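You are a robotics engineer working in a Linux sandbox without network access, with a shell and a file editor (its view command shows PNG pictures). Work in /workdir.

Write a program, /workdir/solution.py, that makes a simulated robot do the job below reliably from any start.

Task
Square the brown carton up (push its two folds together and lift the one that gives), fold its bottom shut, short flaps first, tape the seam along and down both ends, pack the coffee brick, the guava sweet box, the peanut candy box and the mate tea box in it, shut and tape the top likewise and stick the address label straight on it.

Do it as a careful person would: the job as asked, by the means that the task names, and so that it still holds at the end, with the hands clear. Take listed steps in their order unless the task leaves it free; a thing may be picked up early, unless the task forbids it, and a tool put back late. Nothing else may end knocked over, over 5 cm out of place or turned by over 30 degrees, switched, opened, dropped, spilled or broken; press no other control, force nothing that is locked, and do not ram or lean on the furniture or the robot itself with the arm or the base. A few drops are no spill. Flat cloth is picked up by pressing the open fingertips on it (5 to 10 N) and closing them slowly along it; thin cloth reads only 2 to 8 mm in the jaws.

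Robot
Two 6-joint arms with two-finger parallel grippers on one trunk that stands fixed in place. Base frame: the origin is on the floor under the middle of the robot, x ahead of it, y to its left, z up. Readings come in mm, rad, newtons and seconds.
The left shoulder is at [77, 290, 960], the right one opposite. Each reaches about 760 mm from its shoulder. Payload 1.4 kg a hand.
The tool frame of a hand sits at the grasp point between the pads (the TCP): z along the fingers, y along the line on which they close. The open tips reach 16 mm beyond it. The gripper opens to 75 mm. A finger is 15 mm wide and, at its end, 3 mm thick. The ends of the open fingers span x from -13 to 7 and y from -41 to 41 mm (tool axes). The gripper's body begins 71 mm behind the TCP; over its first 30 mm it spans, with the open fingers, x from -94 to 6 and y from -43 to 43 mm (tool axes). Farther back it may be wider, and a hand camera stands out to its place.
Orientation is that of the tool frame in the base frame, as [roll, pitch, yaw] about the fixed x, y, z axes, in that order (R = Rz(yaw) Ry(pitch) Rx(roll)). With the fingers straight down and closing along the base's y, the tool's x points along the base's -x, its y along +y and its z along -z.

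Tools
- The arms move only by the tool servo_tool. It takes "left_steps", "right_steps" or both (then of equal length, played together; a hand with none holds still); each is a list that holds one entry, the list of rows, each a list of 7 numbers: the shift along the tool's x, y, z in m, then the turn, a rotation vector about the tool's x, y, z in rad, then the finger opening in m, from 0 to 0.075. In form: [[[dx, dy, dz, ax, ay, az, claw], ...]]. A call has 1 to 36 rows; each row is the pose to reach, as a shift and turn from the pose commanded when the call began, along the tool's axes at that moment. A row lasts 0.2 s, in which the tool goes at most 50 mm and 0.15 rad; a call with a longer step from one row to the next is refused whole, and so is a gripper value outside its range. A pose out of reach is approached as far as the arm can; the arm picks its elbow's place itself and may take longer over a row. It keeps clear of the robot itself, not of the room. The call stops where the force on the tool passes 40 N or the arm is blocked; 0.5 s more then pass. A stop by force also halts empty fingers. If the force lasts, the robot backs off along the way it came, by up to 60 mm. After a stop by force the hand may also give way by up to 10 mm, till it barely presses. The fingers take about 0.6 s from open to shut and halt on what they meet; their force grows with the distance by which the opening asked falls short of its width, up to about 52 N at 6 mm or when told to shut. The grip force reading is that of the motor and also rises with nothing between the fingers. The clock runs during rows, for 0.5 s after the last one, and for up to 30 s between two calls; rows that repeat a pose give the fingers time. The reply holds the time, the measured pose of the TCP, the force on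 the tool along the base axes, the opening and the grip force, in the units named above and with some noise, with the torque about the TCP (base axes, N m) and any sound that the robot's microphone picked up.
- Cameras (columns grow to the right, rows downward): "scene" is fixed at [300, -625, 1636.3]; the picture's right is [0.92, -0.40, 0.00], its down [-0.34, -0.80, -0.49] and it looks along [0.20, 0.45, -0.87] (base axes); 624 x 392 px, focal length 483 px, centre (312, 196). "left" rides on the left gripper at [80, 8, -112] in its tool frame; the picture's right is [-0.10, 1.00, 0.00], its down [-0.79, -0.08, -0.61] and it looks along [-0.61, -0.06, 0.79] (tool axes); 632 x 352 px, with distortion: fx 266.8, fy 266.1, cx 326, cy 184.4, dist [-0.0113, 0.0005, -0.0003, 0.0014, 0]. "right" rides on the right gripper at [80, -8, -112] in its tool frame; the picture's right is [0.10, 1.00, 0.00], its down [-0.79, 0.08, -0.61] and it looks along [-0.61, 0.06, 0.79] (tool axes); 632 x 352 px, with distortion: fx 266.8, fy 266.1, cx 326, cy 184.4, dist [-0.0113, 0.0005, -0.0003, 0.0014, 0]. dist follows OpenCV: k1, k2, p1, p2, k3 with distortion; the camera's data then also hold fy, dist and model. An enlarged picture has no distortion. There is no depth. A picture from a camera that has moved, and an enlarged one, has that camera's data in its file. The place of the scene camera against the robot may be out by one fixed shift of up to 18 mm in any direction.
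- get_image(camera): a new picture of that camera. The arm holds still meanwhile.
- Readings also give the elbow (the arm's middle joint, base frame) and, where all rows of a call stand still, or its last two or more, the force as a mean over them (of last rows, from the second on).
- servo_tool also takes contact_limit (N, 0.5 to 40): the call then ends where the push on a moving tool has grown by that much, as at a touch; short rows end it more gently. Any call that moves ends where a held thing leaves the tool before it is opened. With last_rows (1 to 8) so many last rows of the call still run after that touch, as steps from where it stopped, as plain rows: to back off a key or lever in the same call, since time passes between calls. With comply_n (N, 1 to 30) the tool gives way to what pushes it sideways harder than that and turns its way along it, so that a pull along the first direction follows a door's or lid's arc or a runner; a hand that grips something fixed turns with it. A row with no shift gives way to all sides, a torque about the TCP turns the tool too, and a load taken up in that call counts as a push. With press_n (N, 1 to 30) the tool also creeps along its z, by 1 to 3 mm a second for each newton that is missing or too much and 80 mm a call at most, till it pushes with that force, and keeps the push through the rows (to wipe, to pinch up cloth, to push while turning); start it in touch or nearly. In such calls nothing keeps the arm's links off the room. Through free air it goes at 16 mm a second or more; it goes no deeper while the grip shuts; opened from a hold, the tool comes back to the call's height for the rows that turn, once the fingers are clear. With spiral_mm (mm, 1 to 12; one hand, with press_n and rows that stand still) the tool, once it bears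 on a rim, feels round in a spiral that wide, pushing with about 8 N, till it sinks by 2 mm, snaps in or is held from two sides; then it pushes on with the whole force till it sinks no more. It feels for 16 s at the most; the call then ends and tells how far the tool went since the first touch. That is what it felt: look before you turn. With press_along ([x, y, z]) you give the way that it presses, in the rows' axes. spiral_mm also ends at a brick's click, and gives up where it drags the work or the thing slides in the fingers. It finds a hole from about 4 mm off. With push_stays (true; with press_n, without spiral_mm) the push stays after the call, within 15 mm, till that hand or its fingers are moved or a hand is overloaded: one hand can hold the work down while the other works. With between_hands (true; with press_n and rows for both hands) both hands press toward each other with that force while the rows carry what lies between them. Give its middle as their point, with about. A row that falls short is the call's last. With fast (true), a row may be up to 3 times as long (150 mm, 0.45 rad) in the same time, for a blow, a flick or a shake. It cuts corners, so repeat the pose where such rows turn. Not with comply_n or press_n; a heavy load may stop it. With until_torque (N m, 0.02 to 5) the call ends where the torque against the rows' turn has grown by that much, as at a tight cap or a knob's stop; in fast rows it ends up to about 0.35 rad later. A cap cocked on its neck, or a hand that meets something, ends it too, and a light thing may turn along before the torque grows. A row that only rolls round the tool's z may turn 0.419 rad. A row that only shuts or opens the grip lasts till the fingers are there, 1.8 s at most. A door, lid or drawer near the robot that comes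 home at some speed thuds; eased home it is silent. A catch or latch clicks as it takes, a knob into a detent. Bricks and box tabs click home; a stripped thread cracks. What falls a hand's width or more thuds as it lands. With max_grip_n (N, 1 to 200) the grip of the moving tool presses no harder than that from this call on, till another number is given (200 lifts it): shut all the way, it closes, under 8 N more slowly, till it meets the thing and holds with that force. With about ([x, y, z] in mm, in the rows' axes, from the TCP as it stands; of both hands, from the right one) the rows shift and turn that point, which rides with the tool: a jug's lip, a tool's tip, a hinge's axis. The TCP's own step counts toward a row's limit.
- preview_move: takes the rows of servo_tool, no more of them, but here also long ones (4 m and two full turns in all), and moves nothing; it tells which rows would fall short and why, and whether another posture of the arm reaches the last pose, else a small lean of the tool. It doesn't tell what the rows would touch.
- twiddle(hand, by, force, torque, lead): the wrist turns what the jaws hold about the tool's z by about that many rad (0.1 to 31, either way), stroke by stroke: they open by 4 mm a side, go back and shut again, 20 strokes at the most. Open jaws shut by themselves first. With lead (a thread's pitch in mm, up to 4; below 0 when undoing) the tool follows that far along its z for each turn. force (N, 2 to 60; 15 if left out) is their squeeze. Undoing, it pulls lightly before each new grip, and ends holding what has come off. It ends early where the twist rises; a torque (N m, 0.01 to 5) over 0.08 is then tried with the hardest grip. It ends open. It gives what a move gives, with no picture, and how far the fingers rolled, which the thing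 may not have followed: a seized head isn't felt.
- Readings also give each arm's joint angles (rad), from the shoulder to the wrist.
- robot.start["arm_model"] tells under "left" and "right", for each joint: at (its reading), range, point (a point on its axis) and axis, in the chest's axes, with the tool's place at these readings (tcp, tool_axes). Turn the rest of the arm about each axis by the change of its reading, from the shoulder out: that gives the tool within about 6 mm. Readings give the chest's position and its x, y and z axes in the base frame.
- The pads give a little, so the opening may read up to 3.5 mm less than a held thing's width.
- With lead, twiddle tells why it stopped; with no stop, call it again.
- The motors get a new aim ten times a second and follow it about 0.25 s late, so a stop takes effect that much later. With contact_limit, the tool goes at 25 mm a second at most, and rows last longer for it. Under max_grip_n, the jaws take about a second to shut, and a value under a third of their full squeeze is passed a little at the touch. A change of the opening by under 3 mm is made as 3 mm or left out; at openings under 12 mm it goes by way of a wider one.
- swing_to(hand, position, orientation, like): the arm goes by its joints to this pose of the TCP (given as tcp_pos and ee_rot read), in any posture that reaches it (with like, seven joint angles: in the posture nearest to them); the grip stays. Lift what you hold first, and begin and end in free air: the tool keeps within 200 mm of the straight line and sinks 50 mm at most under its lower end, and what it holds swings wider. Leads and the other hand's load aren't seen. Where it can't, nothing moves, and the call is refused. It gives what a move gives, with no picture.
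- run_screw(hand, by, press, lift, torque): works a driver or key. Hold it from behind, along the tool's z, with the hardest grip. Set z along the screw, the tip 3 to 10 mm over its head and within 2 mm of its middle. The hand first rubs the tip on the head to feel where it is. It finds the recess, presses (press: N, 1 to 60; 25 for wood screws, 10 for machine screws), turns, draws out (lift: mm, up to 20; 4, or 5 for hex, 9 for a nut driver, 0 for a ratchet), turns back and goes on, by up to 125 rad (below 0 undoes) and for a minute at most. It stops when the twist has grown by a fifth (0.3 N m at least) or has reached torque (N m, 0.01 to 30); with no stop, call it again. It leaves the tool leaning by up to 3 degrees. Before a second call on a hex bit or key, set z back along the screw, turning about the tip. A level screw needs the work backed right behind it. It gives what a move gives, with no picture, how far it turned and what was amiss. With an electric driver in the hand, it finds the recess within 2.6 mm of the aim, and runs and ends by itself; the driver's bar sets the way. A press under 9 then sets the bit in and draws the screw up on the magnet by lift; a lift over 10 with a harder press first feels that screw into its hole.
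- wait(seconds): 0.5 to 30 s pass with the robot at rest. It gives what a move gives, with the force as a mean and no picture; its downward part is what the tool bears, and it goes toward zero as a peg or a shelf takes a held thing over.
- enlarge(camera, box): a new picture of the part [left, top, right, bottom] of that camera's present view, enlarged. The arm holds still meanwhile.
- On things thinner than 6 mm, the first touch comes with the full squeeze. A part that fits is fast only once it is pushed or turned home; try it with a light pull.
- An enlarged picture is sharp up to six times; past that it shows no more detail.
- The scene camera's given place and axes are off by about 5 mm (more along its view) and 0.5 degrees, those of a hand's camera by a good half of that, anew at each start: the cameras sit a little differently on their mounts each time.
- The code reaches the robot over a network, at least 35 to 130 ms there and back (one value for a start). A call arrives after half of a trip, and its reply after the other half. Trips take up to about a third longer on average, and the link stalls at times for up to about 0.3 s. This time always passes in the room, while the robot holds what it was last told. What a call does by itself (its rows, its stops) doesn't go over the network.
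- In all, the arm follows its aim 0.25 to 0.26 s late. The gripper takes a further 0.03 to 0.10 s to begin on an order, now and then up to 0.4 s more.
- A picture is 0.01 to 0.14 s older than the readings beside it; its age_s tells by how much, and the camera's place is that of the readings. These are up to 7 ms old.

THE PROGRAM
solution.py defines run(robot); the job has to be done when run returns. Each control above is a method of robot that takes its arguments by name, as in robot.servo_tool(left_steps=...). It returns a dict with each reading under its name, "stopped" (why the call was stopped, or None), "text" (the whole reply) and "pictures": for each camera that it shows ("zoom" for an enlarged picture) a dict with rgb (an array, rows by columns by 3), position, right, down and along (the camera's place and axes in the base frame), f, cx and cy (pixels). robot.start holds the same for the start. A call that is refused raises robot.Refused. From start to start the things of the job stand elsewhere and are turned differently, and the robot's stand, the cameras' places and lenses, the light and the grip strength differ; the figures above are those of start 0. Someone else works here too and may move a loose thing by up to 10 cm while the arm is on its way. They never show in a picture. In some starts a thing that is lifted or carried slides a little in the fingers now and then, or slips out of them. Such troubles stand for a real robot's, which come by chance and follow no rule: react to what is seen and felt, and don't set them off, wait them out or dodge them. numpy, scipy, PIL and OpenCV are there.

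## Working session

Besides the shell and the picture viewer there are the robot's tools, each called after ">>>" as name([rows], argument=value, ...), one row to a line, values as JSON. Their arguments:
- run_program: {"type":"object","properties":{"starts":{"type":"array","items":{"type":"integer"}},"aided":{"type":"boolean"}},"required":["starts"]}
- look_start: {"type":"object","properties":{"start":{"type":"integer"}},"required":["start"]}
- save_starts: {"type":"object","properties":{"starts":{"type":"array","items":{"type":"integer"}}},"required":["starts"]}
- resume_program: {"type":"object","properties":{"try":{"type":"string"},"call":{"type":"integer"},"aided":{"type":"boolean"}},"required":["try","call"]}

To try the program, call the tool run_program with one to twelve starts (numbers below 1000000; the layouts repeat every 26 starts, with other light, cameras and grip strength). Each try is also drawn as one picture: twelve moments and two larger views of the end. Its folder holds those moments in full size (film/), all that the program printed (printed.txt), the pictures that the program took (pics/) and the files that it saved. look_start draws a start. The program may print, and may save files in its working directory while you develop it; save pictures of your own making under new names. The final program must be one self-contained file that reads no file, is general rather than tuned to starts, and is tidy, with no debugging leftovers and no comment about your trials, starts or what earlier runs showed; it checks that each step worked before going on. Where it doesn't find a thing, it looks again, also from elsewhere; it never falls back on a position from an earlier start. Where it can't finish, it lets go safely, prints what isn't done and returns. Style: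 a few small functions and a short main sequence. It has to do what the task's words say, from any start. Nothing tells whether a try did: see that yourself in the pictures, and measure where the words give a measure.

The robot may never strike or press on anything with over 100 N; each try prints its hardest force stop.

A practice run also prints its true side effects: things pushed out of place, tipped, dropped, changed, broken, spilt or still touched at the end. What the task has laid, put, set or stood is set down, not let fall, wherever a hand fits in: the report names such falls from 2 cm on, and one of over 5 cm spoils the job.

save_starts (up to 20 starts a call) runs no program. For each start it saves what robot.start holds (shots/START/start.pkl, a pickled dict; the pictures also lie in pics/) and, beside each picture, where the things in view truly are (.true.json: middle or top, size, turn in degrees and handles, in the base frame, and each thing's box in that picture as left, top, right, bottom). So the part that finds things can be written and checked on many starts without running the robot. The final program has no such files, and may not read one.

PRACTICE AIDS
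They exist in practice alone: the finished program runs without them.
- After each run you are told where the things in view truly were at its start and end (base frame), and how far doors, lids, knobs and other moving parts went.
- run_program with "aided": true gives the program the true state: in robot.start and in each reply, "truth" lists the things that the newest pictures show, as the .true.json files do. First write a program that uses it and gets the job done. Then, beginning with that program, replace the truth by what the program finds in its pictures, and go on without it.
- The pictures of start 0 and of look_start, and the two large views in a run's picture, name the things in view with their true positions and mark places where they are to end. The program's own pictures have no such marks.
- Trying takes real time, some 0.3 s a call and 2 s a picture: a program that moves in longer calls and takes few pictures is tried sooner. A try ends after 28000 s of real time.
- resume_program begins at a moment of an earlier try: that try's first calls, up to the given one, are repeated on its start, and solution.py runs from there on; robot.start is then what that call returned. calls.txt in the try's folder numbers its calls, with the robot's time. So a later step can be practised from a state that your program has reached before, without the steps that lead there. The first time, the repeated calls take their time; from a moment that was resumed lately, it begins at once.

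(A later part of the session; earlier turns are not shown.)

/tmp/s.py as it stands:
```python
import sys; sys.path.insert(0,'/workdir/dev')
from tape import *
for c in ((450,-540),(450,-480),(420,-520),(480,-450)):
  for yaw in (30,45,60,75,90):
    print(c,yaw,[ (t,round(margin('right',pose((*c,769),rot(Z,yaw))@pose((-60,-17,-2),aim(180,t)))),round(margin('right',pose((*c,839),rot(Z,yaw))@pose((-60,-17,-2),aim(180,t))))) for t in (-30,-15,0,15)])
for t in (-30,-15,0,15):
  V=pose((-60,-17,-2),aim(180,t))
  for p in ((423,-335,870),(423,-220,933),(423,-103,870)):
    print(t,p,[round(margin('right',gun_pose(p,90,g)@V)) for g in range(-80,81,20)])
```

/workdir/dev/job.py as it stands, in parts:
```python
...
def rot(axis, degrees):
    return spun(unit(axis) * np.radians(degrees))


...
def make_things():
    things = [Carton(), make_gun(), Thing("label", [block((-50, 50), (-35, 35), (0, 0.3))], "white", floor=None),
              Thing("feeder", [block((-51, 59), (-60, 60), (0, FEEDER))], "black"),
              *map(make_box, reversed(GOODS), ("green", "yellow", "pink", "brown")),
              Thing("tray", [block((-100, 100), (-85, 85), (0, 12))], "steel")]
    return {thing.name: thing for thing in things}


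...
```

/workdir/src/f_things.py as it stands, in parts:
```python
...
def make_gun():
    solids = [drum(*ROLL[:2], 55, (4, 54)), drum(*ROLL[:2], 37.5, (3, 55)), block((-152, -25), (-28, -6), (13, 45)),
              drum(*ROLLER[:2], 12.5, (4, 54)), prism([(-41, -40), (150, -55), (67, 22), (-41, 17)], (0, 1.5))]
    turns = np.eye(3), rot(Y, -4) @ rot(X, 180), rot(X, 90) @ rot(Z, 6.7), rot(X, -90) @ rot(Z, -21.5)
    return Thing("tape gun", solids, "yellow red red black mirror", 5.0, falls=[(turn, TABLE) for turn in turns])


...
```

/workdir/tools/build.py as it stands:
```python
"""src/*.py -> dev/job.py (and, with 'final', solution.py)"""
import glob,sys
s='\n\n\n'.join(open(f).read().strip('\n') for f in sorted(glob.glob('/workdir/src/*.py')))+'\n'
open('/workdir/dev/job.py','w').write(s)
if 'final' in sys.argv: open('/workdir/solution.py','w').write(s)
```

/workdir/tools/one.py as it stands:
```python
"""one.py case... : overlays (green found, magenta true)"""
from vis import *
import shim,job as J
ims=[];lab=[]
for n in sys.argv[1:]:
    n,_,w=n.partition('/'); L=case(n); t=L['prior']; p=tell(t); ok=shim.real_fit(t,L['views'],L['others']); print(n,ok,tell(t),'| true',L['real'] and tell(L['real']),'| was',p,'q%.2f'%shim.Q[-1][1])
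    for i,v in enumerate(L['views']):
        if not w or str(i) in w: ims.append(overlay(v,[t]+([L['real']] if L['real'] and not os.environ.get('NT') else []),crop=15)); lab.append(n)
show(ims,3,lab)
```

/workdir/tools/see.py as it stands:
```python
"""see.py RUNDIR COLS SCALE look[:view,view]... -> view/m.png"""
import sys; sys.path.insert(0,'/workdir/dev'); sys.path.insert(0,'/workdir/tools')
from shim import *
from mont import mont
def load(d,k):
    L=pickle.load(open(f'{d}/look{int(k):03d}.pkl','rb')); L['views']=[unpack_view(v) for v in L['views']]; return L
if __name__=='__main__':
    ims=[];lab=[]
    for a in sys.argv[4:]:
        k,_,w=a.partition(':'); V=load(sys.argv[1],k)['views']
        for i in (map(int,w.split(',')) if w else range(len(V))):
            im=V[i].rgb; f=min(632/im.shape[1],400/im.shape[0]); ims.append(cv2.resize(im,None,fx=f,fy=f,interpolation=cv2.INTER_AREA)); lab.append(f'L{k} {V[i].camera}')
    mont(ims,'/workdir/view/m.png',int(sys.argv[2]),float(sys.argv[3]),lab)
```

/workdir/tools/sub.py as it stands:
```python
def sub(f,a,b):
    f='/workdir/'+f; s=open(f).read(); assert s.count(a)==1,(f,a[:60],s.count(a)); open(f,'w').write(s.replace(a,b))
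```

View /workdir/view/m.png

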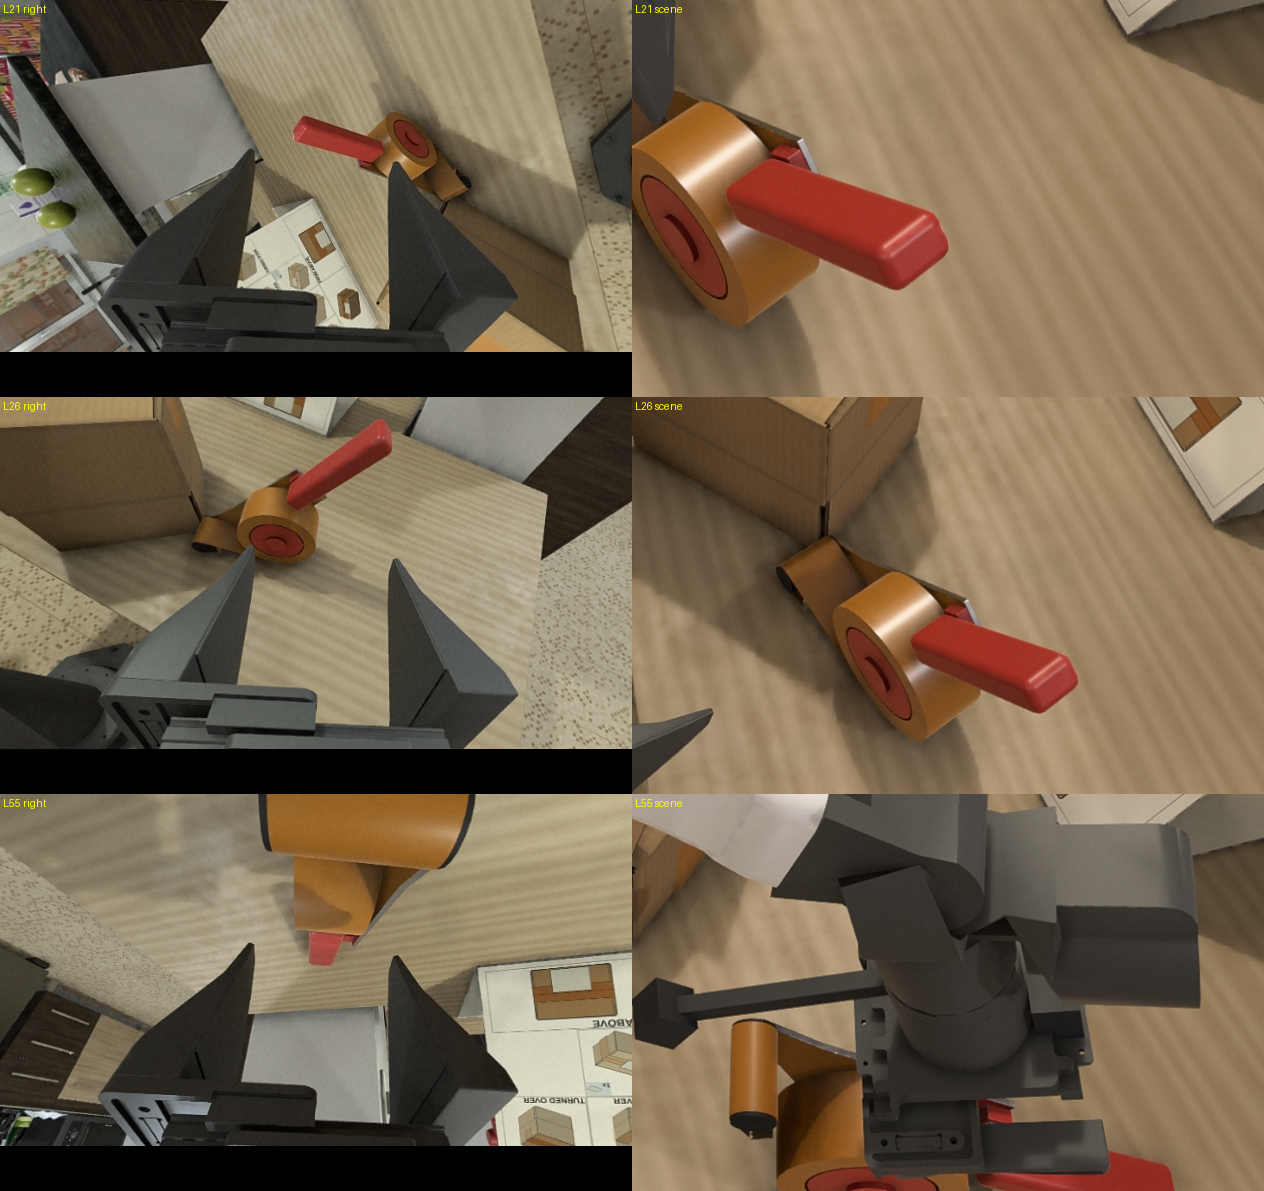

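```bash
cd /workdir/tools && cat vis.py && python3 one.py 108:67:54 108:67:55 108:67:56
```

```text
"""dataset helpers for the vision work"""
import sys,glob,warnings; sys.path.insert(0,'/workdir/tools')
from see import *
from copy import deepcopy
def remake(t,st=None):
    n=make_things()[t.name]; n.frame=t.frame
    if t.name=='carton': n.angles=dict(t.angles); n.other_end=t.other_end
    if st:
        n.frame=st[0]
        if st[1]: n.angles.update(st[1])
    return n
def survey_of(d):
    s=d.split('_')[-1]; f=d+'/survey.pkl'
    if not os.path.exists(f): f=sorted(glob.glob(f'/workdir/runs/*_{s}/survey.pkl'))[-1]
    S=pickle.load(open(f,'rb')); S['views']=[unpack_view(v) for v in S['views']]; S['things']=T=make_things()
    for t in T.values(): st=true_state(t,S['truth']); t.frame=st and st[0]
    return S
def overlay(v,things,cols=((0,255,0),(255,0,255),(0,200,255)),crop=None,size=420):
    im=v.rgb.copy(); im[v.free==0]//=2; U=[]
    for t in things:
        m=Mesh(t.shape(),4 if t.name!='carton' else 7); C=np.vstack([np.vstack(p) for p in t.parts()]); P=m.rim@C; U.append(v.pixels(P[m.unhidden(P,m.planes(C),v.frame[:3,3])]))
    h,w=im.shape[:2]; lo,hi=np.zeros(2),vec(w,h)
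    if crop is not None:
        u=np.vstack(U); u=u[((u>=0)&(u<(w,h))).all(1)]
        if len(u)>5: c=(u.min(0)+u.max(0))/2; r=max(np.ptp(u,axis=0)/(1.3,1))/2+crop; lo,hi=c-r*vec(1.3,1),c+r*vec(1.3,1)
    k=size/(hi-lo)[0]; im=cv2.warpAffine(im,np.array([[k,0,-k*lo[0]],[0,k,-k*lo[1]]]),(size,int((hi-lo)[1]*k)),flags=cv2.INTER_LINEAR)
    for i,u in enumerate(U):
        for p in (u-lo)*k:
            if np.abs(p).max()<3000: cv2.circle(im,tuple(np.round(p).astype(int).tolist()),0,cols[i%len(cols)],-1)
    return im
def show(ims,cols,labels=None): mont(ims,'/workdir/view/m.png',cols,1,labels or ['']*len(ims))
TAB=np.array([(x,y,740.) for x in range(345,690,15) for y in range(-700,250,15)])
def refs(d):
    f='/workdir/cal/ref'+d.split('start')[-1]+'.pkl'
    if not os.path.exists(f):
        def samp(v):
            u=np.round(v.pixels(TAB)).astype(int); h,w=v.free.shape; u=u[(u>=0).all(1)&(u[:,0]<w)&(u[:,1]<h)]; u=u[v.free[u[:,1],u[:,0]]>0]; return tones(v.rgb[u[:,1],u[:,0]])
        V=survey_of(d)['views']; pickle.dump({c:np.median(np.vstack([samp(v) for v in V if v.camera==c]),0) for c in ('scene','left','right')},open(f,'wb'))
    return pickle.load(open(f,'rb'))
def case(name):
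    r,s,k=name.split(':'); d=f'/workdir/runs/{int(r):03d}_start{s}'; L=load(d,k)
    for v in L['views']:
        if not hasattr(v,'table_tone'): v.table_tone=refs(d)[v.camera]
    L['prior']=remake(L['thing'])
    if L['thing'].name=='carton': L['prior'].solids=L['thing'].solids or ([STRIP] if L['thing'].solids is None and 'tape' in L['where'] and len(L['views'])==3 and L['thing'].angles['far']>85 else [])
    L['prior'].seen=remake(getattr(L['thing'],'seen',None) or L['thing']); L['real']=L['true'] and remake(L['thing'],L['true']); L['others']=[remake(o) for o in L['others']]; return L
def errors(t,r):
    per=180 if t.name in GOODS or t.name in('tray','label') else 90 if t.name=='feeder' else 360
    return norm((t.frame-r.frame)[:2,3]),abs(wrap(t.yaw()-r.yaw(),per)),max([abs(t.angles[k]-r.angles[k]) for k in t.angles] or [0])
108:67:54 False tape (573,-544,740) y161 t0 | true tape (578,-545,740) y162 t0 | was tape (573,-544,740) y161 t0 q0.07
108:67:55 False tape (571,-545,740) y161 t0 | true tape (578,-545,740) y162 t0 | was tape (571,-545,740) y161 t0 q0.05
108:67:56 False tape (571,-545,740) y161 t0 | true tape (578,-545,740) y162 t0 | was tape (571,-545,740) y161 t0 q0.07
```

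View /workdir/view/m.png

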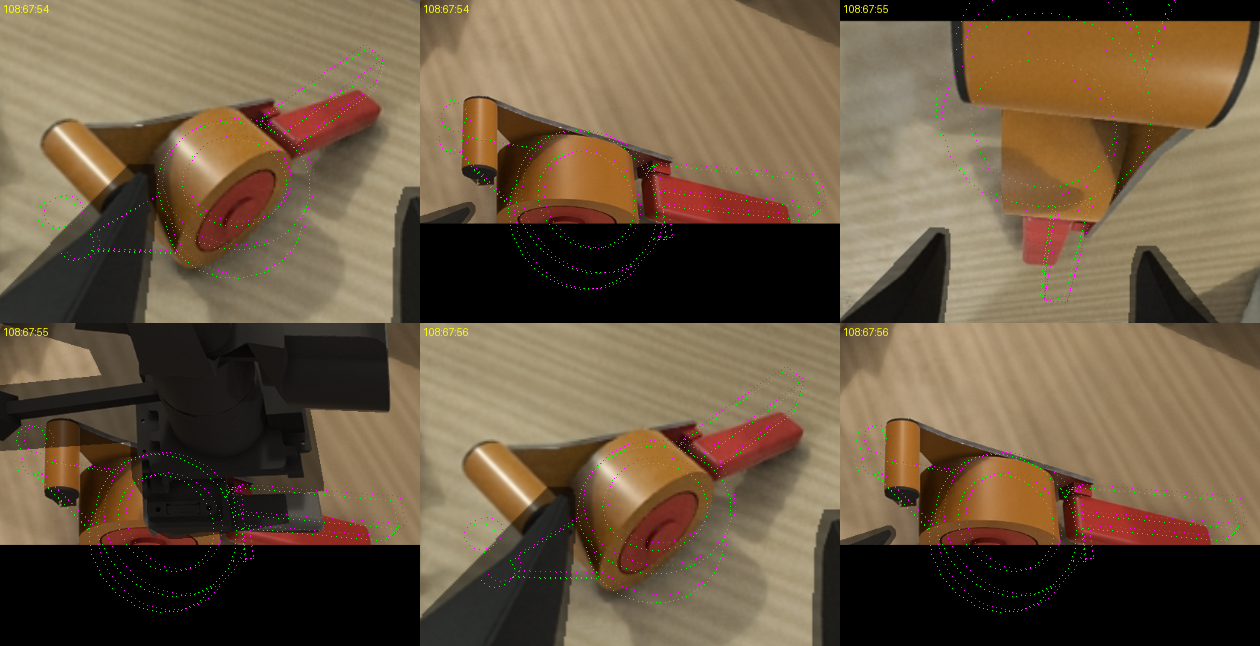

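```bash
cd /workdir/tools && python3 - <<'E'
from sub import sub
sub('/workdir/tools/vis.py',"""    n=make_things()[t.name]; n.frame=t.frame
""","""    n=make_things()[t.name]; n.frame=t.frame; n.lie=getattr(t,'lie',np.eye(4)); n.floor=t.floor; n.upset=getattr(t,'upset',False)
""")
E
NT=1 python3 one.py 108:67:54 108:67:55 108:67:26
```

```text
108:67:54 False tape (573,-544,740) y161 t0 | true tape (578,-545,740) y162 t0 | was tape (573,-544,740) y161 t0 q0.07
108:67:55 False tape (571,-545,740) y161 t0 | true tape (578,-545,740) y162 t0 | was tape (571,-545,740) y161 t0 q0.05
108:67:26 False tape (492,-489,740) y111 t0 | true tape (490,-473,740) y111 t0 | was tape (492,-489,740) y111 t0 q0.08Traceback (most recent call last):
  File "<stdin>", line 2, in <module>
  File "/workdir/tools/sub.py", line 2, in sub
    f='/workdir/'+f; s=open(f).read(); assert s.count(a)==1,(f,a[:60],s.count(a)); open(f,'w').write(s.replace(a,b))
                       ~~~~^^^
FileNotFoundError: [Errno 2] No such file or directory: '/workdir//workdir/tools/vis.py'
```

View /workdir/view/m.png

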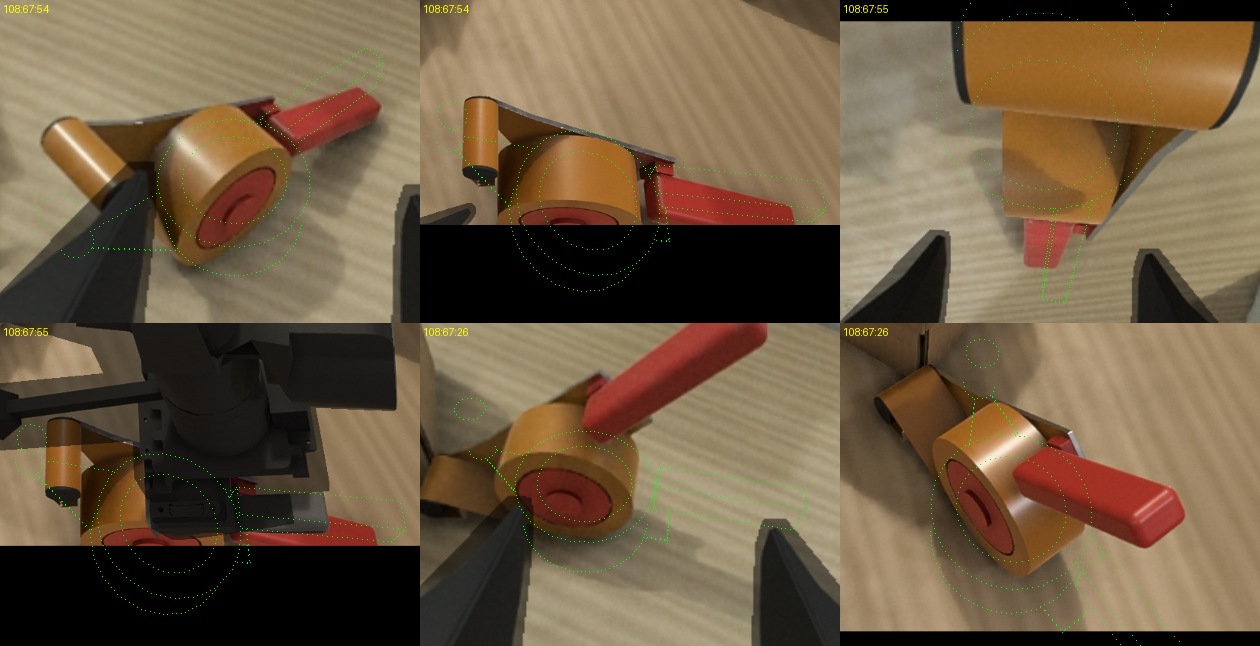

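```bash
cd /workdir/tools && python3 - <<'E'
from sub import sub
sub('tools/vis.py',"""    n=make_things()[t.name]; n.frame=t.frame
""","""    n=make_things()[t.name]; n.frame=t.frame; n.lie=getattr(t,'lie',np.eye(4)); n.floor=t.floor; n.upset=getattr(t,'upset',False) or bool(os.environ.get('UP'))
""")
sub('src/f_things.py',"""    turns = np.eye(3), rot(Y, -4) @ rot(X, 180), rot(X, 90) @ rot(Z, 6.7), rot(X, -90) @ rot(Z, -21.5)
""","""    turns = [np.eye(3), rot(Y, -4) @ rot(X, 180)] + [rot(X, roll) @ rot(Z, dip) for roll, dip in ((90, 6.7), (-90, -21.5), (-90, 48.5))]
""")
E
python3 build.py; UP=1 NT=1 python3 one.py 108:67:54 108:67:55 108:67:26
```

```text
108:67:54 True tape LIE(0,-1,0) (571,-545,740) y161 t0 | true tape LIE(0,-1,0) (578,-545,740) y162 t0 | was tape LIE(0,-1,0) (573,-544,740) y161 t0 q0.26
108:67:55 True tape LIE(0,0,-1) (578,-610,740) y152 t0 | true tape LIE(0,-1,0) (578,-545,740) y162 t0 | was tape LIE(0,-1,0) (571,-545,740) y161 t0 q0.25
108:67:26 True tape LIE(-1,-1,0) (472,-439,740) y113 t0 | true tape LIE(0,-1,0) (490,-473,740) y111 t0 | was tape LIE(0,-1,0) (492,-489,740) y111 t0 q0.25
```

View /workdir/view/m.png

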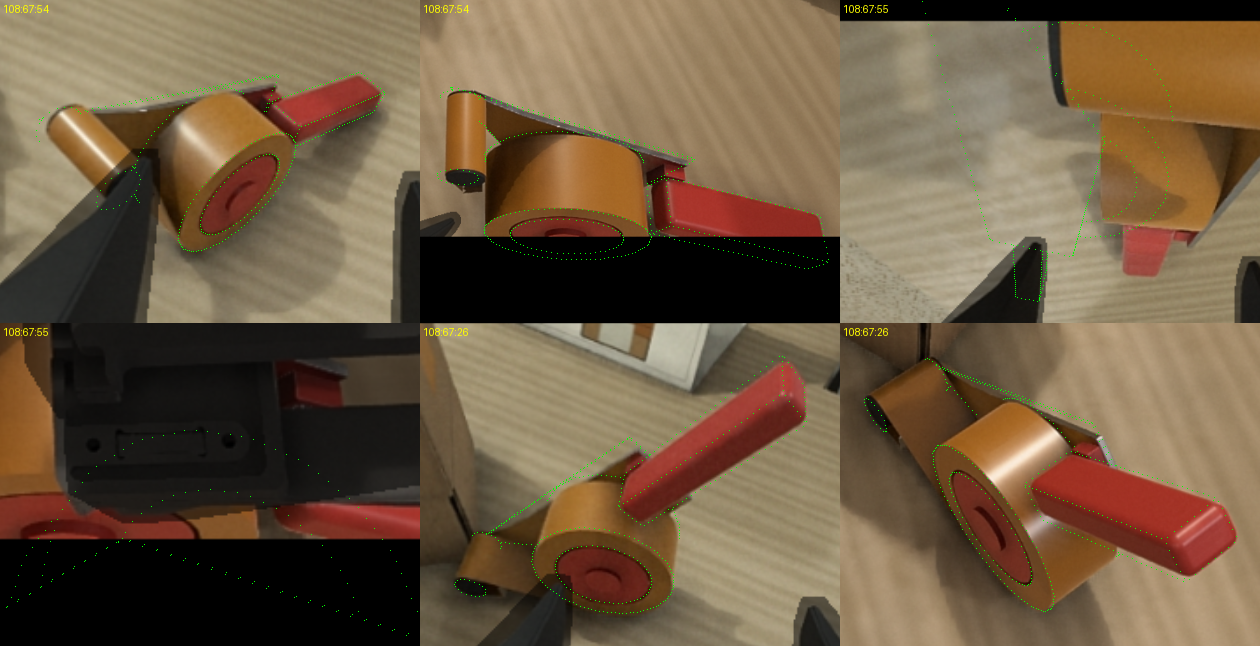

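```bash
cd /workdir && sed -n 1,45p src/j_square.py && cat src/n_label.py && python3 tools/s.py 108:64 | cut -c1-330 | sed -n 1,70p
```

```text
# ---------------------------------------------------------------- squaring the carton up

LOWER_TIP, UPPER_TIP = vec(0, -4.5, 16), vec(0, 8, 16)  # of the right hand, opened by 9 mm, at the fold


def ground(carton, frame=None):
    """The frame on the table under the middle of the lying carton's lowest wall, x to the right."""
    frame = carton.frame if frame is None else frame
    return flat(*(frame @ carton.hinge("near") @ pose(-50.5 * Z))[:2, 3], TABLE, heading(frame[:3, 0]))


def at_left_fold(base, x=-103, z=0):
    return base @ tip_at((x, -28, z), aim(0, 27, -90))


def at_right_fold(base, angle, out=0, up=0):
    """The right hand with its upper fingertip on the fold that rises."""
    spot = vec(100 + out, -28, 4 + up) + rot(Y, -max(angle, 2)) @ (150 * X)
    return base @ tip_at(spot, aim(160, np.interp(angle, (15, 60), (37, 25)), 90), UPPER_TIP)


def place_to_square(job):
    """Where the flat carton lies in reach of both hands, with room for the left one beside the tray."""
    (front, edge), (x, y) = nearest_corner(job, "tray"), job.carton.frame[:2, 3]
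    left_fold = min(edge - 64, nearest_corner(job, "feeder")[1] - 25, max(y + 175, -120))
    x = max(min(x, 460 if left_fold > -140 else 430, nearest_corner(job, "label")[0] - 80), front + 50, 390)
    return job.carton.placed(x, left_fold - 175, -90, 90)


def gun_aside(job, busy, grips):
    """Sees to it that the gun lies clear of busy points, where it can be taken by these grips; near its own place."""
    busy, outline = cKDTree(np.vstack([job.clutter, *busy])), skin(job.gun.solids, 15)

    def ease(place):
        room = min(room_at_gun(job, place, grip, 60) for grip in grips)
        return min(room, gap(at(place, outline), busy) / 2 - 2) if room > 0 else room

    right_gun(job)
    if ease(job.gun.frame) < 5:
        x = job.gun_home[0, 3]
        places = [flat(x + dx, y, TABLE, yaw) for dx, y, yaw in product(range(-80, 21, 20), range(-510, -720, -15), range(-15, 61, 15))]
        places.sort(key=lambda place: abs(heading(place[:3, 0]) - 45) * 5 + apart(place, job.gun_home)[0])
        move_gun(job, best(places, ease, 12))


# ---------------------------------------------------------------- the label

def label_place(carton):
    """On the near long flap, lengthwise and well inside its rim."""
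    return carton.frame @ flat(0, -25, 54, 0)


def label_grip(job, away):
    """A pinch on the label's free end; the hand is swung aside as far as the carton asks."""
    carton, frames = cKDTree(skin(job.carton.parts())), [pose(share * away) @ job.label.frame for share in (0, 0.5, 1)]
    grips = [tip_at((-33, 0, 0), aim(0, 68, 90) @ rot(Y, -swung)) for swung in range(0, 41, 8)]
    return best(grips, lambda grip: min(gap(job.body("left", frame @ grip, 36), carton) for frame in frames), 18)


def dab(job, place, x):
    tool = tip_at(at(place, (x, 0, 0)), aim(10))
    job.go("right", [pose(max(0, 15 - job.read("right")[2, 3] + tool[2, 3]) * Z) @ job.read("right"), pose(12 * Z) @ tool], speed=70)
    job.go("right", loaded("right", tool, -7 * Z), speed=30)


def stick_label(job):
    label, away = job.label, 27 * Z - 60 * job.label.frame[:3, 0]
    take(job, "left", label, label_grip(job, away), 36, (-5, 5), way_in=0.7 * away)
    job.shift("left", away, speed=40)
    job.look(job.carton, ["right"])
    place = label_place(job.carton)
    tool = job.carrying("left", pose(5 * Z) @ place)
    job.travel("left", pose(60 * Z) @ tool)
    job.go("left", pose(25 * Z) @ tool, speed=50)
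    job.settle("left")
    job.go("left", tool, speed=40)
    job.travel("right", tip_at(at(place, (32, 0, 60)), aim(10)), 30)
    dab(job, place, 32)
    job.let_go("left")
    label.frame = place
    job.grip("left", 16)
    job.go("left", pose(5 * Z - 30 * place[:3, 0]) @ tool, speed=30)
    job.go("left", pose(30 * Z - 70 * place[:3, 0]) @ tool)
    job.park("left")
    for x in (10, -15, -38):
        dab(job, place, x)
    job.shift("right", 70 * Z)
    job.look(job.carton, ["right"])


def label_carton(job):
    label, carton = job.label, job.carton
    persist(job, label, lambda: near_to(label.frame, label_place(carton), 50, 180), lambda: stick_label(job))
    if not near_to(label.frame, label_place(carton), 25, 10):
        raise Trouble("the label doesn't lie straight")
== 108_start64 |0@67 t.tap mg drag sq drag sq sq |1@134 up ff ff re ff ff ff |2@235 t.tap mg hold_shut t.tap tape tape hold_shut t.tap tape tape |3@380 to up |4@410 t.gua 
 # 423 pack>put_in:1906 the right forearm leant on something, up to 4 N ; 
 # 424 pack>put_in:1912 the right forearm leant on something, up to 7 N ; 
 # 425 pack>put_in:1913 the right forearm leant on something, up to 6 N ; put_in p.car re t.cof bn t.cof 
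  L34@481 put_in coffee (461,-161,747) y-84 t0 e(-1,-1,0) q23  p.car 
  L36@488 t.pea peanut (488,103,744) y88 t0 e(-12,-5,0) q38  bn t.pea 
 # 513 put_in><genexpr>:1095 stopped in row 5 (right hand): the held thing left the tool; the commanded pose is now the measured one ; <peanut candy box slipped out of the fingers.> 
  L39@521 R.pea peanut (413,50,744) y78 t0 e(-2,-3,0) y-3 q40  R.pea p.car t.pea 
 # 538 put_in>take_box:1842 stopped in row 3 (right hand): the held thing left the tool; the commanded pose is now the measured one ; <peanut candy box slipped out of the fingers.> R.pea p.car t.pea 
 # 566 pack>put_in:1912 the right forearm leant on something, up to 6 N ; 
 # 567 pack>put_in:1913 the right forearm leant on something, up to 6 N ; put_in p.car t.mat <fingers didn't get hold of the mate tea box.> R.mat R.mat p.car t.mat 
 # 602 put_in>take_box:1842 stopped in row 3 (right hand): the held thing left the tool; the commanded pose is now the measured one ; <mate tea box slipped out of the fingers.> R.mat R.mat p.car t.mat 
 # 629 put_in><genexpr>:1095 stopped in row 5 (right hand): the held thing left the tool; the commanded pose is now the measured one ; <mate tea box slipped out of the fingers.> 
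  L57@637 R.mat mate (551,25,744) y130 t0 e(1,-3,-8) q44  
  L58@640 R.mat mate (552,26,744) y129 t0 e(2,-2,-8) q44  p.car 
 job.Trouble: not all of the goods are in the carton ; 
  ; 
 real 2044 s, sim 1379 s, 643 calls ;
```

```bash
cd /workdir && ls runs/108_start64 | grep -v look | head -20; sed -n '505,515p;533,539p;596,603p;620,630p' runs/108_start64/calls.txt | cut -c1-200; grep -n -E "^ *(51[0-4]|53[6-8]|60[0-2]|62[6-9]) " runs/108_start64/trace.txt | cut -c1-300
```

```text
calls.txt
ck_0.pkl
ck_1.pkl
ck_2.pkl
ck_3.pkl
ck_4.pkl
film
film.png
log.txt
pics
printed.txt
solution.py
survey.pkl
trace.txt
505 1102.1 s servo_tool
506 1104.0 s servo_tool
507 1104.1 s get_image
508 1104.2 s enlarge
509 1105.5 s servo_tool
510 1107.7 s servo_tool
511 1110.2 s servo_tool
512 1111.4 s servo_tool
513 1114.5 s servo_tool
514 1115.3 s swing_to
515 1116.8 s servo_tool
533 1155.5 s servo_tool
534 1156.4 s servo_tool
535 1157.4 s servo_tool
536 1159.7 s servo_tool
537 1162.4 s servo_tool
538 1165.0 s servo_tool
539 1165.8 s swing_to
596 1298.3 s servo_tool
597 1298.3 s get_image
598 1298.4 s enlarge
599 1299.7 s servo_tool
600 1301.9 s servo_tool
601 1304.4 s servo_tool
602 1307.3 s servo_tool
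603 1308.1 s swing_to
620 1343.5 s servo_tool
621 1343.5 s get_image
622 1343.6 s enlarge
623 1344.9 s servo_tool
624 1345.9 s servo_tool
625 1346.8 s servo_tool
626 1349.0 s servo_tool
627 1351.4 s servo_tool
628 1352.6 s servo_tool
629 1355.8 s servo_tool
630 1356.6 s swing_to
381:510 t1108 take:1218 |r (399,42,766) e(0,2,0) F(0,0,1) w71  
382:511 t1110 take:1219 |r (400,42,763) e(0,2,-2) F(1,1,1) w46  
383:512 t1111 take_box:1842 |r (397,41,816) e(-2,2,1) F(0,0,-2) w46   *peanut (399,22,796) y-90 t0
384:513 t1114 <genexpr>:1095 |r (404,40,978) e(5,2,-27) F(0,1,-1) w14   *peanut (415,53,744) y-99 t0
397:536 t1160 take:1218 |r (415,64,767) e(-1,-4,1) F(0,0,0) w72  
398:537 t1162 take:1219 |r (416,65,763) e(0,-4,-2) F(-1,0,0) w47  
399:538 t1165 take_box:1842 |r (416,62,818) e(0,-7,3) F(0,0,0) w24   *peanut (420,55,744) y-101 t0
439:600 t1302 take:1218 |r (483,69,765) e(1,-1,-2) F(-2,-2,0) w72  
440:601 t1304 take:1219 |r (482,68,759) e(0,-2,-8) F(0,0,0) w49  
441:602 t1307 take_box:1842 |r (483,73,826) e(1,3,9) F(1,0,0) w21   *mate (489,80,744) y-81 t0
455:626 t1349 take:1218 |r (488,71,771) e(-1,2,3) F(0,0,0) w72  
456:627 t1351 take:1219 |r (488,72,770) e(-1,3,2) F(-2,-1,1) w50  
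457:628 t1353 take_box:1842 |r (487,72,823) e(-1,3,6) F(0,1,-2) w50   *mate (485,82,796) y-81 t0
458:629 t1356 <genexpr>:1095 |r (490,71,975) e(4,7,-32) F(0,0,1) w20   *mate (550,28,752) y-51 t0
```

```bash
cd /workdir && for d in runs/09[0-9]_* runs/10*_*; do n=$(grep -c "slipped out" $d/log.txt 2>/dev/null); [ "${n:-0}" != 0 ] && echo "$d: $(grep -o -E "[a-z_<>]+:[0-9]+ stopped in row [0-9]+ \([a-z]+ hand\): the held|the [a-z ]+ slipped" $d/log.txt | sed -E 's/stopped in row /r/; s/ \((.).*held//; s/the ([a-z]{3}).* slipped/=\1;/' | tr '\n' ' ')"; done | cut -c1-300; ls -d runs/09[0-9]_* runs/10*_* | wc -l
```

```text
runs/090_start36: draw_tape><genexpr>:1071 r1 =tap; tape>put_down:1191 r6 =tap; 
runs/090_start39: draw_tape><genexpr>:1071 r7 =tap; draw_tape><genexpr>:1071 r13 =tap; 
runs/095_start37: put_down><genexpr>:1074 r9 =tap; 
runs/096_start37: put_down><genexpr>:1074 r10 =tap; 
runs/099_start51: put_in><genexpr>:1085 r5 =pea; 
runs/102_start68: =tap; put_in>take_box:1819 r3 =mat; 
runs/102_start70: =tap; 
runs/103_start55: =tap; =tap; 
runs/103_start58: put_in><genexpr>:1086 r1 =pea; put_in>take_box:1820 r3 =mat; 
runs/103_start59: put_in>take_box:1820 r3 =cof; 
runs/108_start54: =tap; 
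runs/108_start64: put_in><genexpr>:1095 r5 =pea; put_in>take_box:1842 r3 =pea; put_in>take_box:1842 r3 =mat; put_in><genexpr>:1095 r5 =mat; 
runs/108_start67: =tap; put_in>take_box:1842 r3 =pea; 
52
```

```bash
cd /workdir && cat src/k_flaps.py; sed -n 1,200p src/a_geometry.py | grep -A8 -E "^def (aim|tip_at|loaded|near_to|skin|axes)"; grep -A10 -E "^def (loaded|arm_skin|arm_solids)" src/b_arm.py
```

```text
# ---------------------------------------------------------------- standing the carton up, and folding its flaps

FOLD_YAW, TAPE_YAW = -88, -48


def station(job, yaw):
    """Where the carton stands to be worked on: in line with the tray, and clear of it and of the feeder."""
    edge = min(nearest_corner(job, name)[1] for name in ("tray", "feeder"))
    half = np.abs(rot(Z, yaw)[1]) @ (103.5, 78.5, 0)
    x = 430 if yaw == TAPE_YAW else np.clip(job.things["tray"].frame[0, 3] - 20, 420, 445)
    return x, min(-216, edge - half - 20), yaw


def edge_grip(along, slant, turn, out=62):
    """A pinch on a flap, in its frame; with no slant the fingers point at the hinge."""
    z = rot(Y, -slant) @ -Z
    return pose((along, -BOARD / 2, out), axes(z, np.cross(turn * Y, z)))


def pinch(job, hand, way, jaw=32):
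    job.travel(hand, way[0], jaw)
    job.settle(hand)
    job.go(hand, way[1:], speed=60)
    if not 1.2 < job.grip(hand, 0, max_grip_n=200) < 8:
        raise Missed("the fingers didn't get hold of a flap")


def rest_angle(most):
    """Where a flap comes to rest that has been folded so far."""
    return 0.575 * most - 6.9


def stand_up(job):
    """Lifts the lying carton by its uppermost flap, and sets it down with its open end up."""
    carton, obstacles, end = job.carton, job.obstacles(*SIDE, job.carton), vec(*station(job, FOLD_YAW))
    start, flap = vec(*carton.frame[:2, 3], carton.yaw()), carton.flap("far")
    frames = [carton.placed(*(end + pitch / 80 * (start - end)), pitch, 14) for pitch in (76, 60, 40, 20, 0)]

    def way(how):
        along, slant, dip = how
        tool = flap @ edge_grip(along, slant, -1)
        first = pose(tool[:3, 3], rot(carton.frame[:3, 0], -dip) @ tool[:3, :3])
        return [pose(flap[:3, :3] @ (20, -12, 45)) @ first, first] + [frame @ inv(carton.frame) @ tool for frame in frames]

    tools = way(best(list(product((40, 20, 60), (-60, -50, -70), (12, 18))), lambda how: job.ease("left", way(how), obstacles, 30), 8))
    job.park("right")
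    pinch(job, "left", tools[:2])
    job.hold("left", carton)
    job.go("left", tools[2:], speed=100, spin=30)
    job.shift("left", -15 * Z, speed=40)
    job.let_go("left")
    job.grip("left", 25)
    job.go("left", job.raised("left", job.goal["left"], 50), speed=70)
    carton.frame = carton.placed(*end)


def crease(job, wall):
    """Folds a short flap halfway by a pinch. So creased, it keeps the walls square."""
    carton, obstacles = job.carton, job.obstacles(*SIDE, job.carton)
    others = cKDTree(skin([part for part in carton.parts()[0:3] + carton.parts()[6:9]], 6))
    first = carton.angles[wall]

    def way(how, angles=(0, 0.5, 1)):
        return [carton.flap(wall, first + share * (52 - first)) @ edge_grip(*how[1:]) for share in angles]

    def ease(how):
        least = job.ease(how[0], way(how), obstacles, 5)
        return min(least, gap(job.body(how[0], way(how)[-1], 5), others) * 1.5) if least > 3 else least

    how = best(list(product(("right", "left"), (-25, 25, -10, 10), (15, -15, 30, -30), (1, -1))), ease, 10)
    hand, tools = how[0], way(how, np.linspace(0, 1, 6))
    job.park(other(hand))
    pinch(job, hand, [job.raised(hand, tools[0], 48), tools[0]])
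    job.go(hand, tools[1:] + tools[4:1:-1], speed=60, spin=30)
    job.grip(hand, 20)
    job.go(hand, job.raised(hand, tools[2] @ pose(-15 * Z), 40), speed=80)
    carton.angles[wall] = rest_angle(52)


def other(hand):
    return "left" if hand == "right" else "right"


def fold_short_flaps(job, most):
    """Pushes both short flaps in at once, so that the light carton stays in its place."""
    carton = job.carton

    def tool(hand, angle, off=7):
        toward = np.interp(angle, (20, 85), (10, 6) if hand == "left" else (165, 178)) + carton.yaw()
        spot = at(carton.flap(hand, angle), (0, -off, np.interp(angle, (60, 100), (52, 46))))
        return tip_at(spot, aim(toward, np.interp(angle, (20, 90, 140), (45, 40, 34))))

    reposition(job, FOLD_YAW)
    first, angles = carton.angles, np.linspace(carton.folded("left", "right") + 5, most, 12)
    for hand in ("right", "left"):
        job.travel(hand, job.raised(hand, tool(hand, first[hand], 26), 50), 0)
    job.move({hand: tool(hand, first[hand], 22) for hand in SIDE})
    ahead = {hand: first[hand] + (first[hand] - first[other(hand)]) / 2 for hand in SIDE}  # so pressed, it holds against the other
    job.move({hand: [tool(hand, max(angle, ahead[hand])) for angle in angles] for hand in SIDE}, speed=60, hold=1)
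    job.move({hand: [tool(hand, angle) for angle in np.linspace(most, 70, 5)] + [job.raised(hand, tool(hand, 70), 75)] for hand in SIDE}, speed=80)
    carton.angles.update(left=rest_angle(most - 8), right=rest_angle(most - 8))


def by_its_end(carton, wall, angle, out=0):
    """The left hand's pinch on the left end of a long flap."""
    k = 1 if wall == "far" else -1
    return carton.flap(wall, angle) @ edge_grip(k * (86 + out), -k * 75, -k, 56 + out / 4)


def fold_long_flap(job, wall, then_to=None):
    """Rolls a long flap in by its end, while the right hand keeps the short ones down till it covers them."""
    carton = job.carton
    first = carton.angles[wall]
    palm = carton.frame @ tip_at((-44, -18 if wall == "far" else 18, 49), aim(180, 45, 180), (-5, 0, 16))
    obstacles = job.obstacles(*SIDE, carton)
    most = best(range(96, 62, -3), lambda angle: job.ease("left", [by_its_end(carton, wall, angle)], obstacles, 5), 1.5)
    pinch(job, "left", [by_its_end(carton, wall, first, 45), by_its_end(carton, wall, first)], 36)
    if carton.folded("left", "right") < 80:
        job.travel("right", pose(95 * Z) @ palm, 0)
        job.go("right", palm, speed=60)
        job.go("left", [by_its_end(carton, wall, angle) for angle in np.linspace(first, 31, 4)], spin=30)
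        job.go("right", [pose(100 * Z) @ palm, job.raised("right", pose(140 * carton.frame[:3, 0]) @ palm, 70)], speed=90)
        first = 31
    job.go("left", [by_its_end(carton, wall, angle) for angle in np.linspace(first, most, 7)], spin=30)
    flat_down = pose(by_its_end(carton, wall, 90)[:3, 3], job.goal["left"])  # where the wrist ends, the flap turns in the fingers
    if most < 87 and gap(job.body("left", flat_down, 9), obstacles) > 4:
        job.go("left", job.leant("left", flat_down, 0, ASKEW), 9, speed=50)
    job.go("left", [by_its_end(carton, wall, angle) for angle in np.linspace(most, 42, 4)], 0, spin=30)
    carton.angles.update({wall: 40, "left": 87, "right": 87})
    if then_to is not None:
        slide(job, then_to)
    job.grip("left", 25)
    job.go("left", by_its_end(carton, wall, 42, 45))


def slide(job, place):
    """Slides the carton to a place by the flap that the left hand holds."""
    grip = inv(job.carton.frame) @ job.goal["left"]
    job.go("left", [blend(job.carton.frame, place, share) @ grip for share in (0.25, 0.5, 0.75, 1)], speed=60, spin=25)
    job.carton.frame = place


def reposition(job, yaw):
    """Sees to it that the standing carton is at its station."""
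    carton, place = job.carton, job.carton.placed(*station(job, yaw))

    def act():
        way, aimed = [by_its_end(carton, "near", carton.angles["near"], out) for out in (45, 0)], place
        if carton.folded("left") < 35:  # no room at the end: the pinch comes from above, where the flap gives way
            ways = ([carton.flap(wall) @ edge_grip(k * along, -k * slant, -k, out) for out in (110, 62)]
                    for (wall, k), along, slant in product((("far", 1), ("near", -1)), (40, 60), (50, 60)))
            obstacles = job.obstacles(*SIDE, carton)
            way = best(ways, lambda way: job.ease("left", [*way, place @ inv(carton.frame) @ way[0]], obstacles, 36), 5)
            aimed = pose(np.clip(place[0, 3] - carton.frame[0, 3], -10, 10) * X) @ place
        away = aimed @ inv(carton.frame) @ way[0]
        pinch(job, "left", way, 36)
        slide(job, aimed)
        job.grip("left", 25)
        job.go("left", away)

    persist(job, carton, lambda: near_to(carton.frame, place, 18, 7), act)


def set_upright(job):
    persist(job, job.carton, job.carton.stands, lambda: stand_up(job))


def fold_flaps(job):
    """Folds the short flaps, then the long ones, which stay ajar till they are held for the tape."""
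    carton, empty = job.carton, job.carton.other_end < 45
    for wall in ("right", "left") if empty else ():
        persist(job, carton, lambda: carton.folded(wall) > 13, lambda: crease(job, wall))
    persist(job, carton, lambda: carton.folded("left", "right") > 52, lambda: fold_short_flaps(job, 142 if empty else 130))
    reposition(job, FOLD_YAW)
    persist(job, carton, lambda: carton.folded("far") > 27, lambda: fold_long_flap(job, "far"))
    place = carton.placed(*station(job, TAPE_YAW))
    persist(job, carton, lambda: carton.folded("near") > 27, lambda: fold_long_flap(job, "near", place))
    reposition(job, TAPE_YAW)


def end_pushes(axis, pitch, push=0.0, off=0.0, share=1.0):
    """Both hands at the carton's end walls: the left turns it with open fingertips, the right is the pivot."""
    hows = {"left": (27 + pitch, 10, 0), "right": vec(60, 68, 205) + share * vec(-15, -23, -25)}
    tools = {}
    for hand, (swung, slant, roll) in hows.items():
        s = SIDE[hand]
        clear = rot(Z, min(0, -56 - heading(axis[:3, 0])) * (hand == "left"))  # of the robot's trunk
        turn = clear @ rot(X, swung) @ rot(Y, s * slant) @ axes(s * X, -Z) @ rot(Z, roll)
        tools[hand] = loaded(hand, axis @ tip_at(-s * (103.5 + off) * X, turn), s * push * axis[:3, 0])
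    return tools


def together(rows):
    return {hand: [row[hand] for row in rows] for hand in SIDE}


def tip_over(job):
    """Lays the carton on its side, its taped end away from the robot."""
    carton, (x, y, yaw) = job.carton, station(job, FOLD_YAW + 3)

    def axis(frame):
        return flat(*at(frame, (0, -33, 1.5)), heading(frame[:3, 0]))

    def on_the_way(pitch, up):
        return axis(carton.placed(x, y, yaw, pitch, up))

    start = axis(carton.frame)
    for hand, tool in end_pushes(start, 0, off=24, share=0).items():
        job.travel(hand, tool @ pose(-10 * Z), 54 if hand == "left" else 0)
    job.move(end_pushes(start, 0, off=18, share=0))
    job.move(end_pushes(start, 0, 13, share=0), speed=30)
    job.move(together([end_pushes(blend(start, on_the_way(0, 0), share), 0, 13, share=share) for share in (0.25, 0.5, 0.75, 1)]), speed=80, spin=30)
    job.move(together([end_pushes(on_the_way(pitch, 16), pitch, 13) for pitch in range(0, -91, -10)]), speed=70, spin=30)
    job.move(together([end_pushes(on_the_way(-90, -2), -90, 13), end_pushes(on_the_way(-90, 0), -90, off=25)]), speed=40)
    job.move(end_pushes(on_the_way(-90, 60), -90, off=30))
    carton.angles.update(dict.fromkeys(WALLS, 0.0), corner=90.0)
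    carton.other_end, carton.solids = 90.0, []
    carton.frame = carton.placed(x, y, yaw, 90)


def turn_over(job):
    persist(job, job.carton, lambda: job.carton.other_end > 45, lambda: tip_over(job))
    set_upright(job)
def axes(z, x):
    """The turn whose z axis is z and whose x axis lies nearest to x."""
    y = unit(np.cross(z, x))
    return np.column_stack([np.cross(y, unit(z)), y, unit(z)])


def blend(a, b, share):
    return pose(a[:3, 3] + share * (b[:3, 3] - a[:3, 3]), a[:3, :3] @ spun(share * rotvec(inv(a) @ b)))

--
def near_to(frame, other, distance, angle):
    return all(np.less(apart(frame, other), (distance, angle)))


def aim(toward, tilt=0.0, roll=0.0):
    """Fingers down, then tilted so that they point toward a heading, and rolled about themselves."""
    return rot(Z, toward) @ rot(Y, -tilt) @ DOWN @ rot(Z, roll)


def tip_at(place, turn, tip=TIP):
    return pose(np.asarray(place, float) - turn[:3, :3] @ tip, turn)


def prism(outline, zs):
    """A convex solid, as two rings of corners."""
    return np.array([[(x, y, z) for x, y in outline] for z in zs], float)


--
def skin(solids, step=10):
    """Points all over the faces of solids."""
    points = []
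    for low, high in solids:
        faces = [(low[i - 1], low[i], high[i - 1], high[i]) for i in range(len(low))]
        faces += [(ring[i], ring[i + 1], ring[-1 - i], ring[-2 - i]) for ring in (low, high) for i in range(len(low) // 2 - 1)]
        for a, b, c, d in faces:
            count = int(max(norm(b - a), norm(d - c)) / step) + 2
            rows = int(max(norm(c - a), norm(d - b)) / step) + 2
def loaded(hand, tool, force, point=TIP):
    """The pose to ask for so that the soft arm, with its tool held at a pose, pushes with this force."""
    joints = ik(hand, tool)
    return fk(hand, joints + jacobian(hand, joints, at(tool, point)).T @ force / 1000 / STIFFNESS)


def arm_solids(hand, jaw):
    """The arm's solids, each with the number of the link that carries it."""
    side = 8 * SIDE[hand]
    fingers = [np.vstack([block((back, 6), sorted((k * jaw / 2, k * (jaw / 2 + thick))), (z,))
                          for z, back, thick in ((-58, -72, 21), (16, -5, 3.5))]) for k in (-1, 1)]
    tool = fingers + [block((-94, 6), (-44, 44), (-101, -66)), drum(-44, 0, 36, (-200, -101)),
                      block((6, 92), (side - 14, side + 14), (-128, -102))]
    return [(6, solid) for solid in tool] + [
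        (3, block((-38, 38), (-38, 38), (-74, 35))), (3, at(pose((0, 0, -74), rot(Y, 90)), drum(0, 0, 30, (30, 90)))),
        (2, block((-40, 250), (-34, 34), (21, 89))), (1, block((-55, 55), (-55, 55), (0, 300)))]

--
def arm_skin(hand, jaw):
    return [(link, skin([solid], 10 if link > 2 else 20)) for link, solid in arm_solids(hand, jaw)]


def arm_at(hand, tool, parts):
    frames = links(hand, ik(hand, tool))
    return [at(frames[link], part) for link, part in parts]
```

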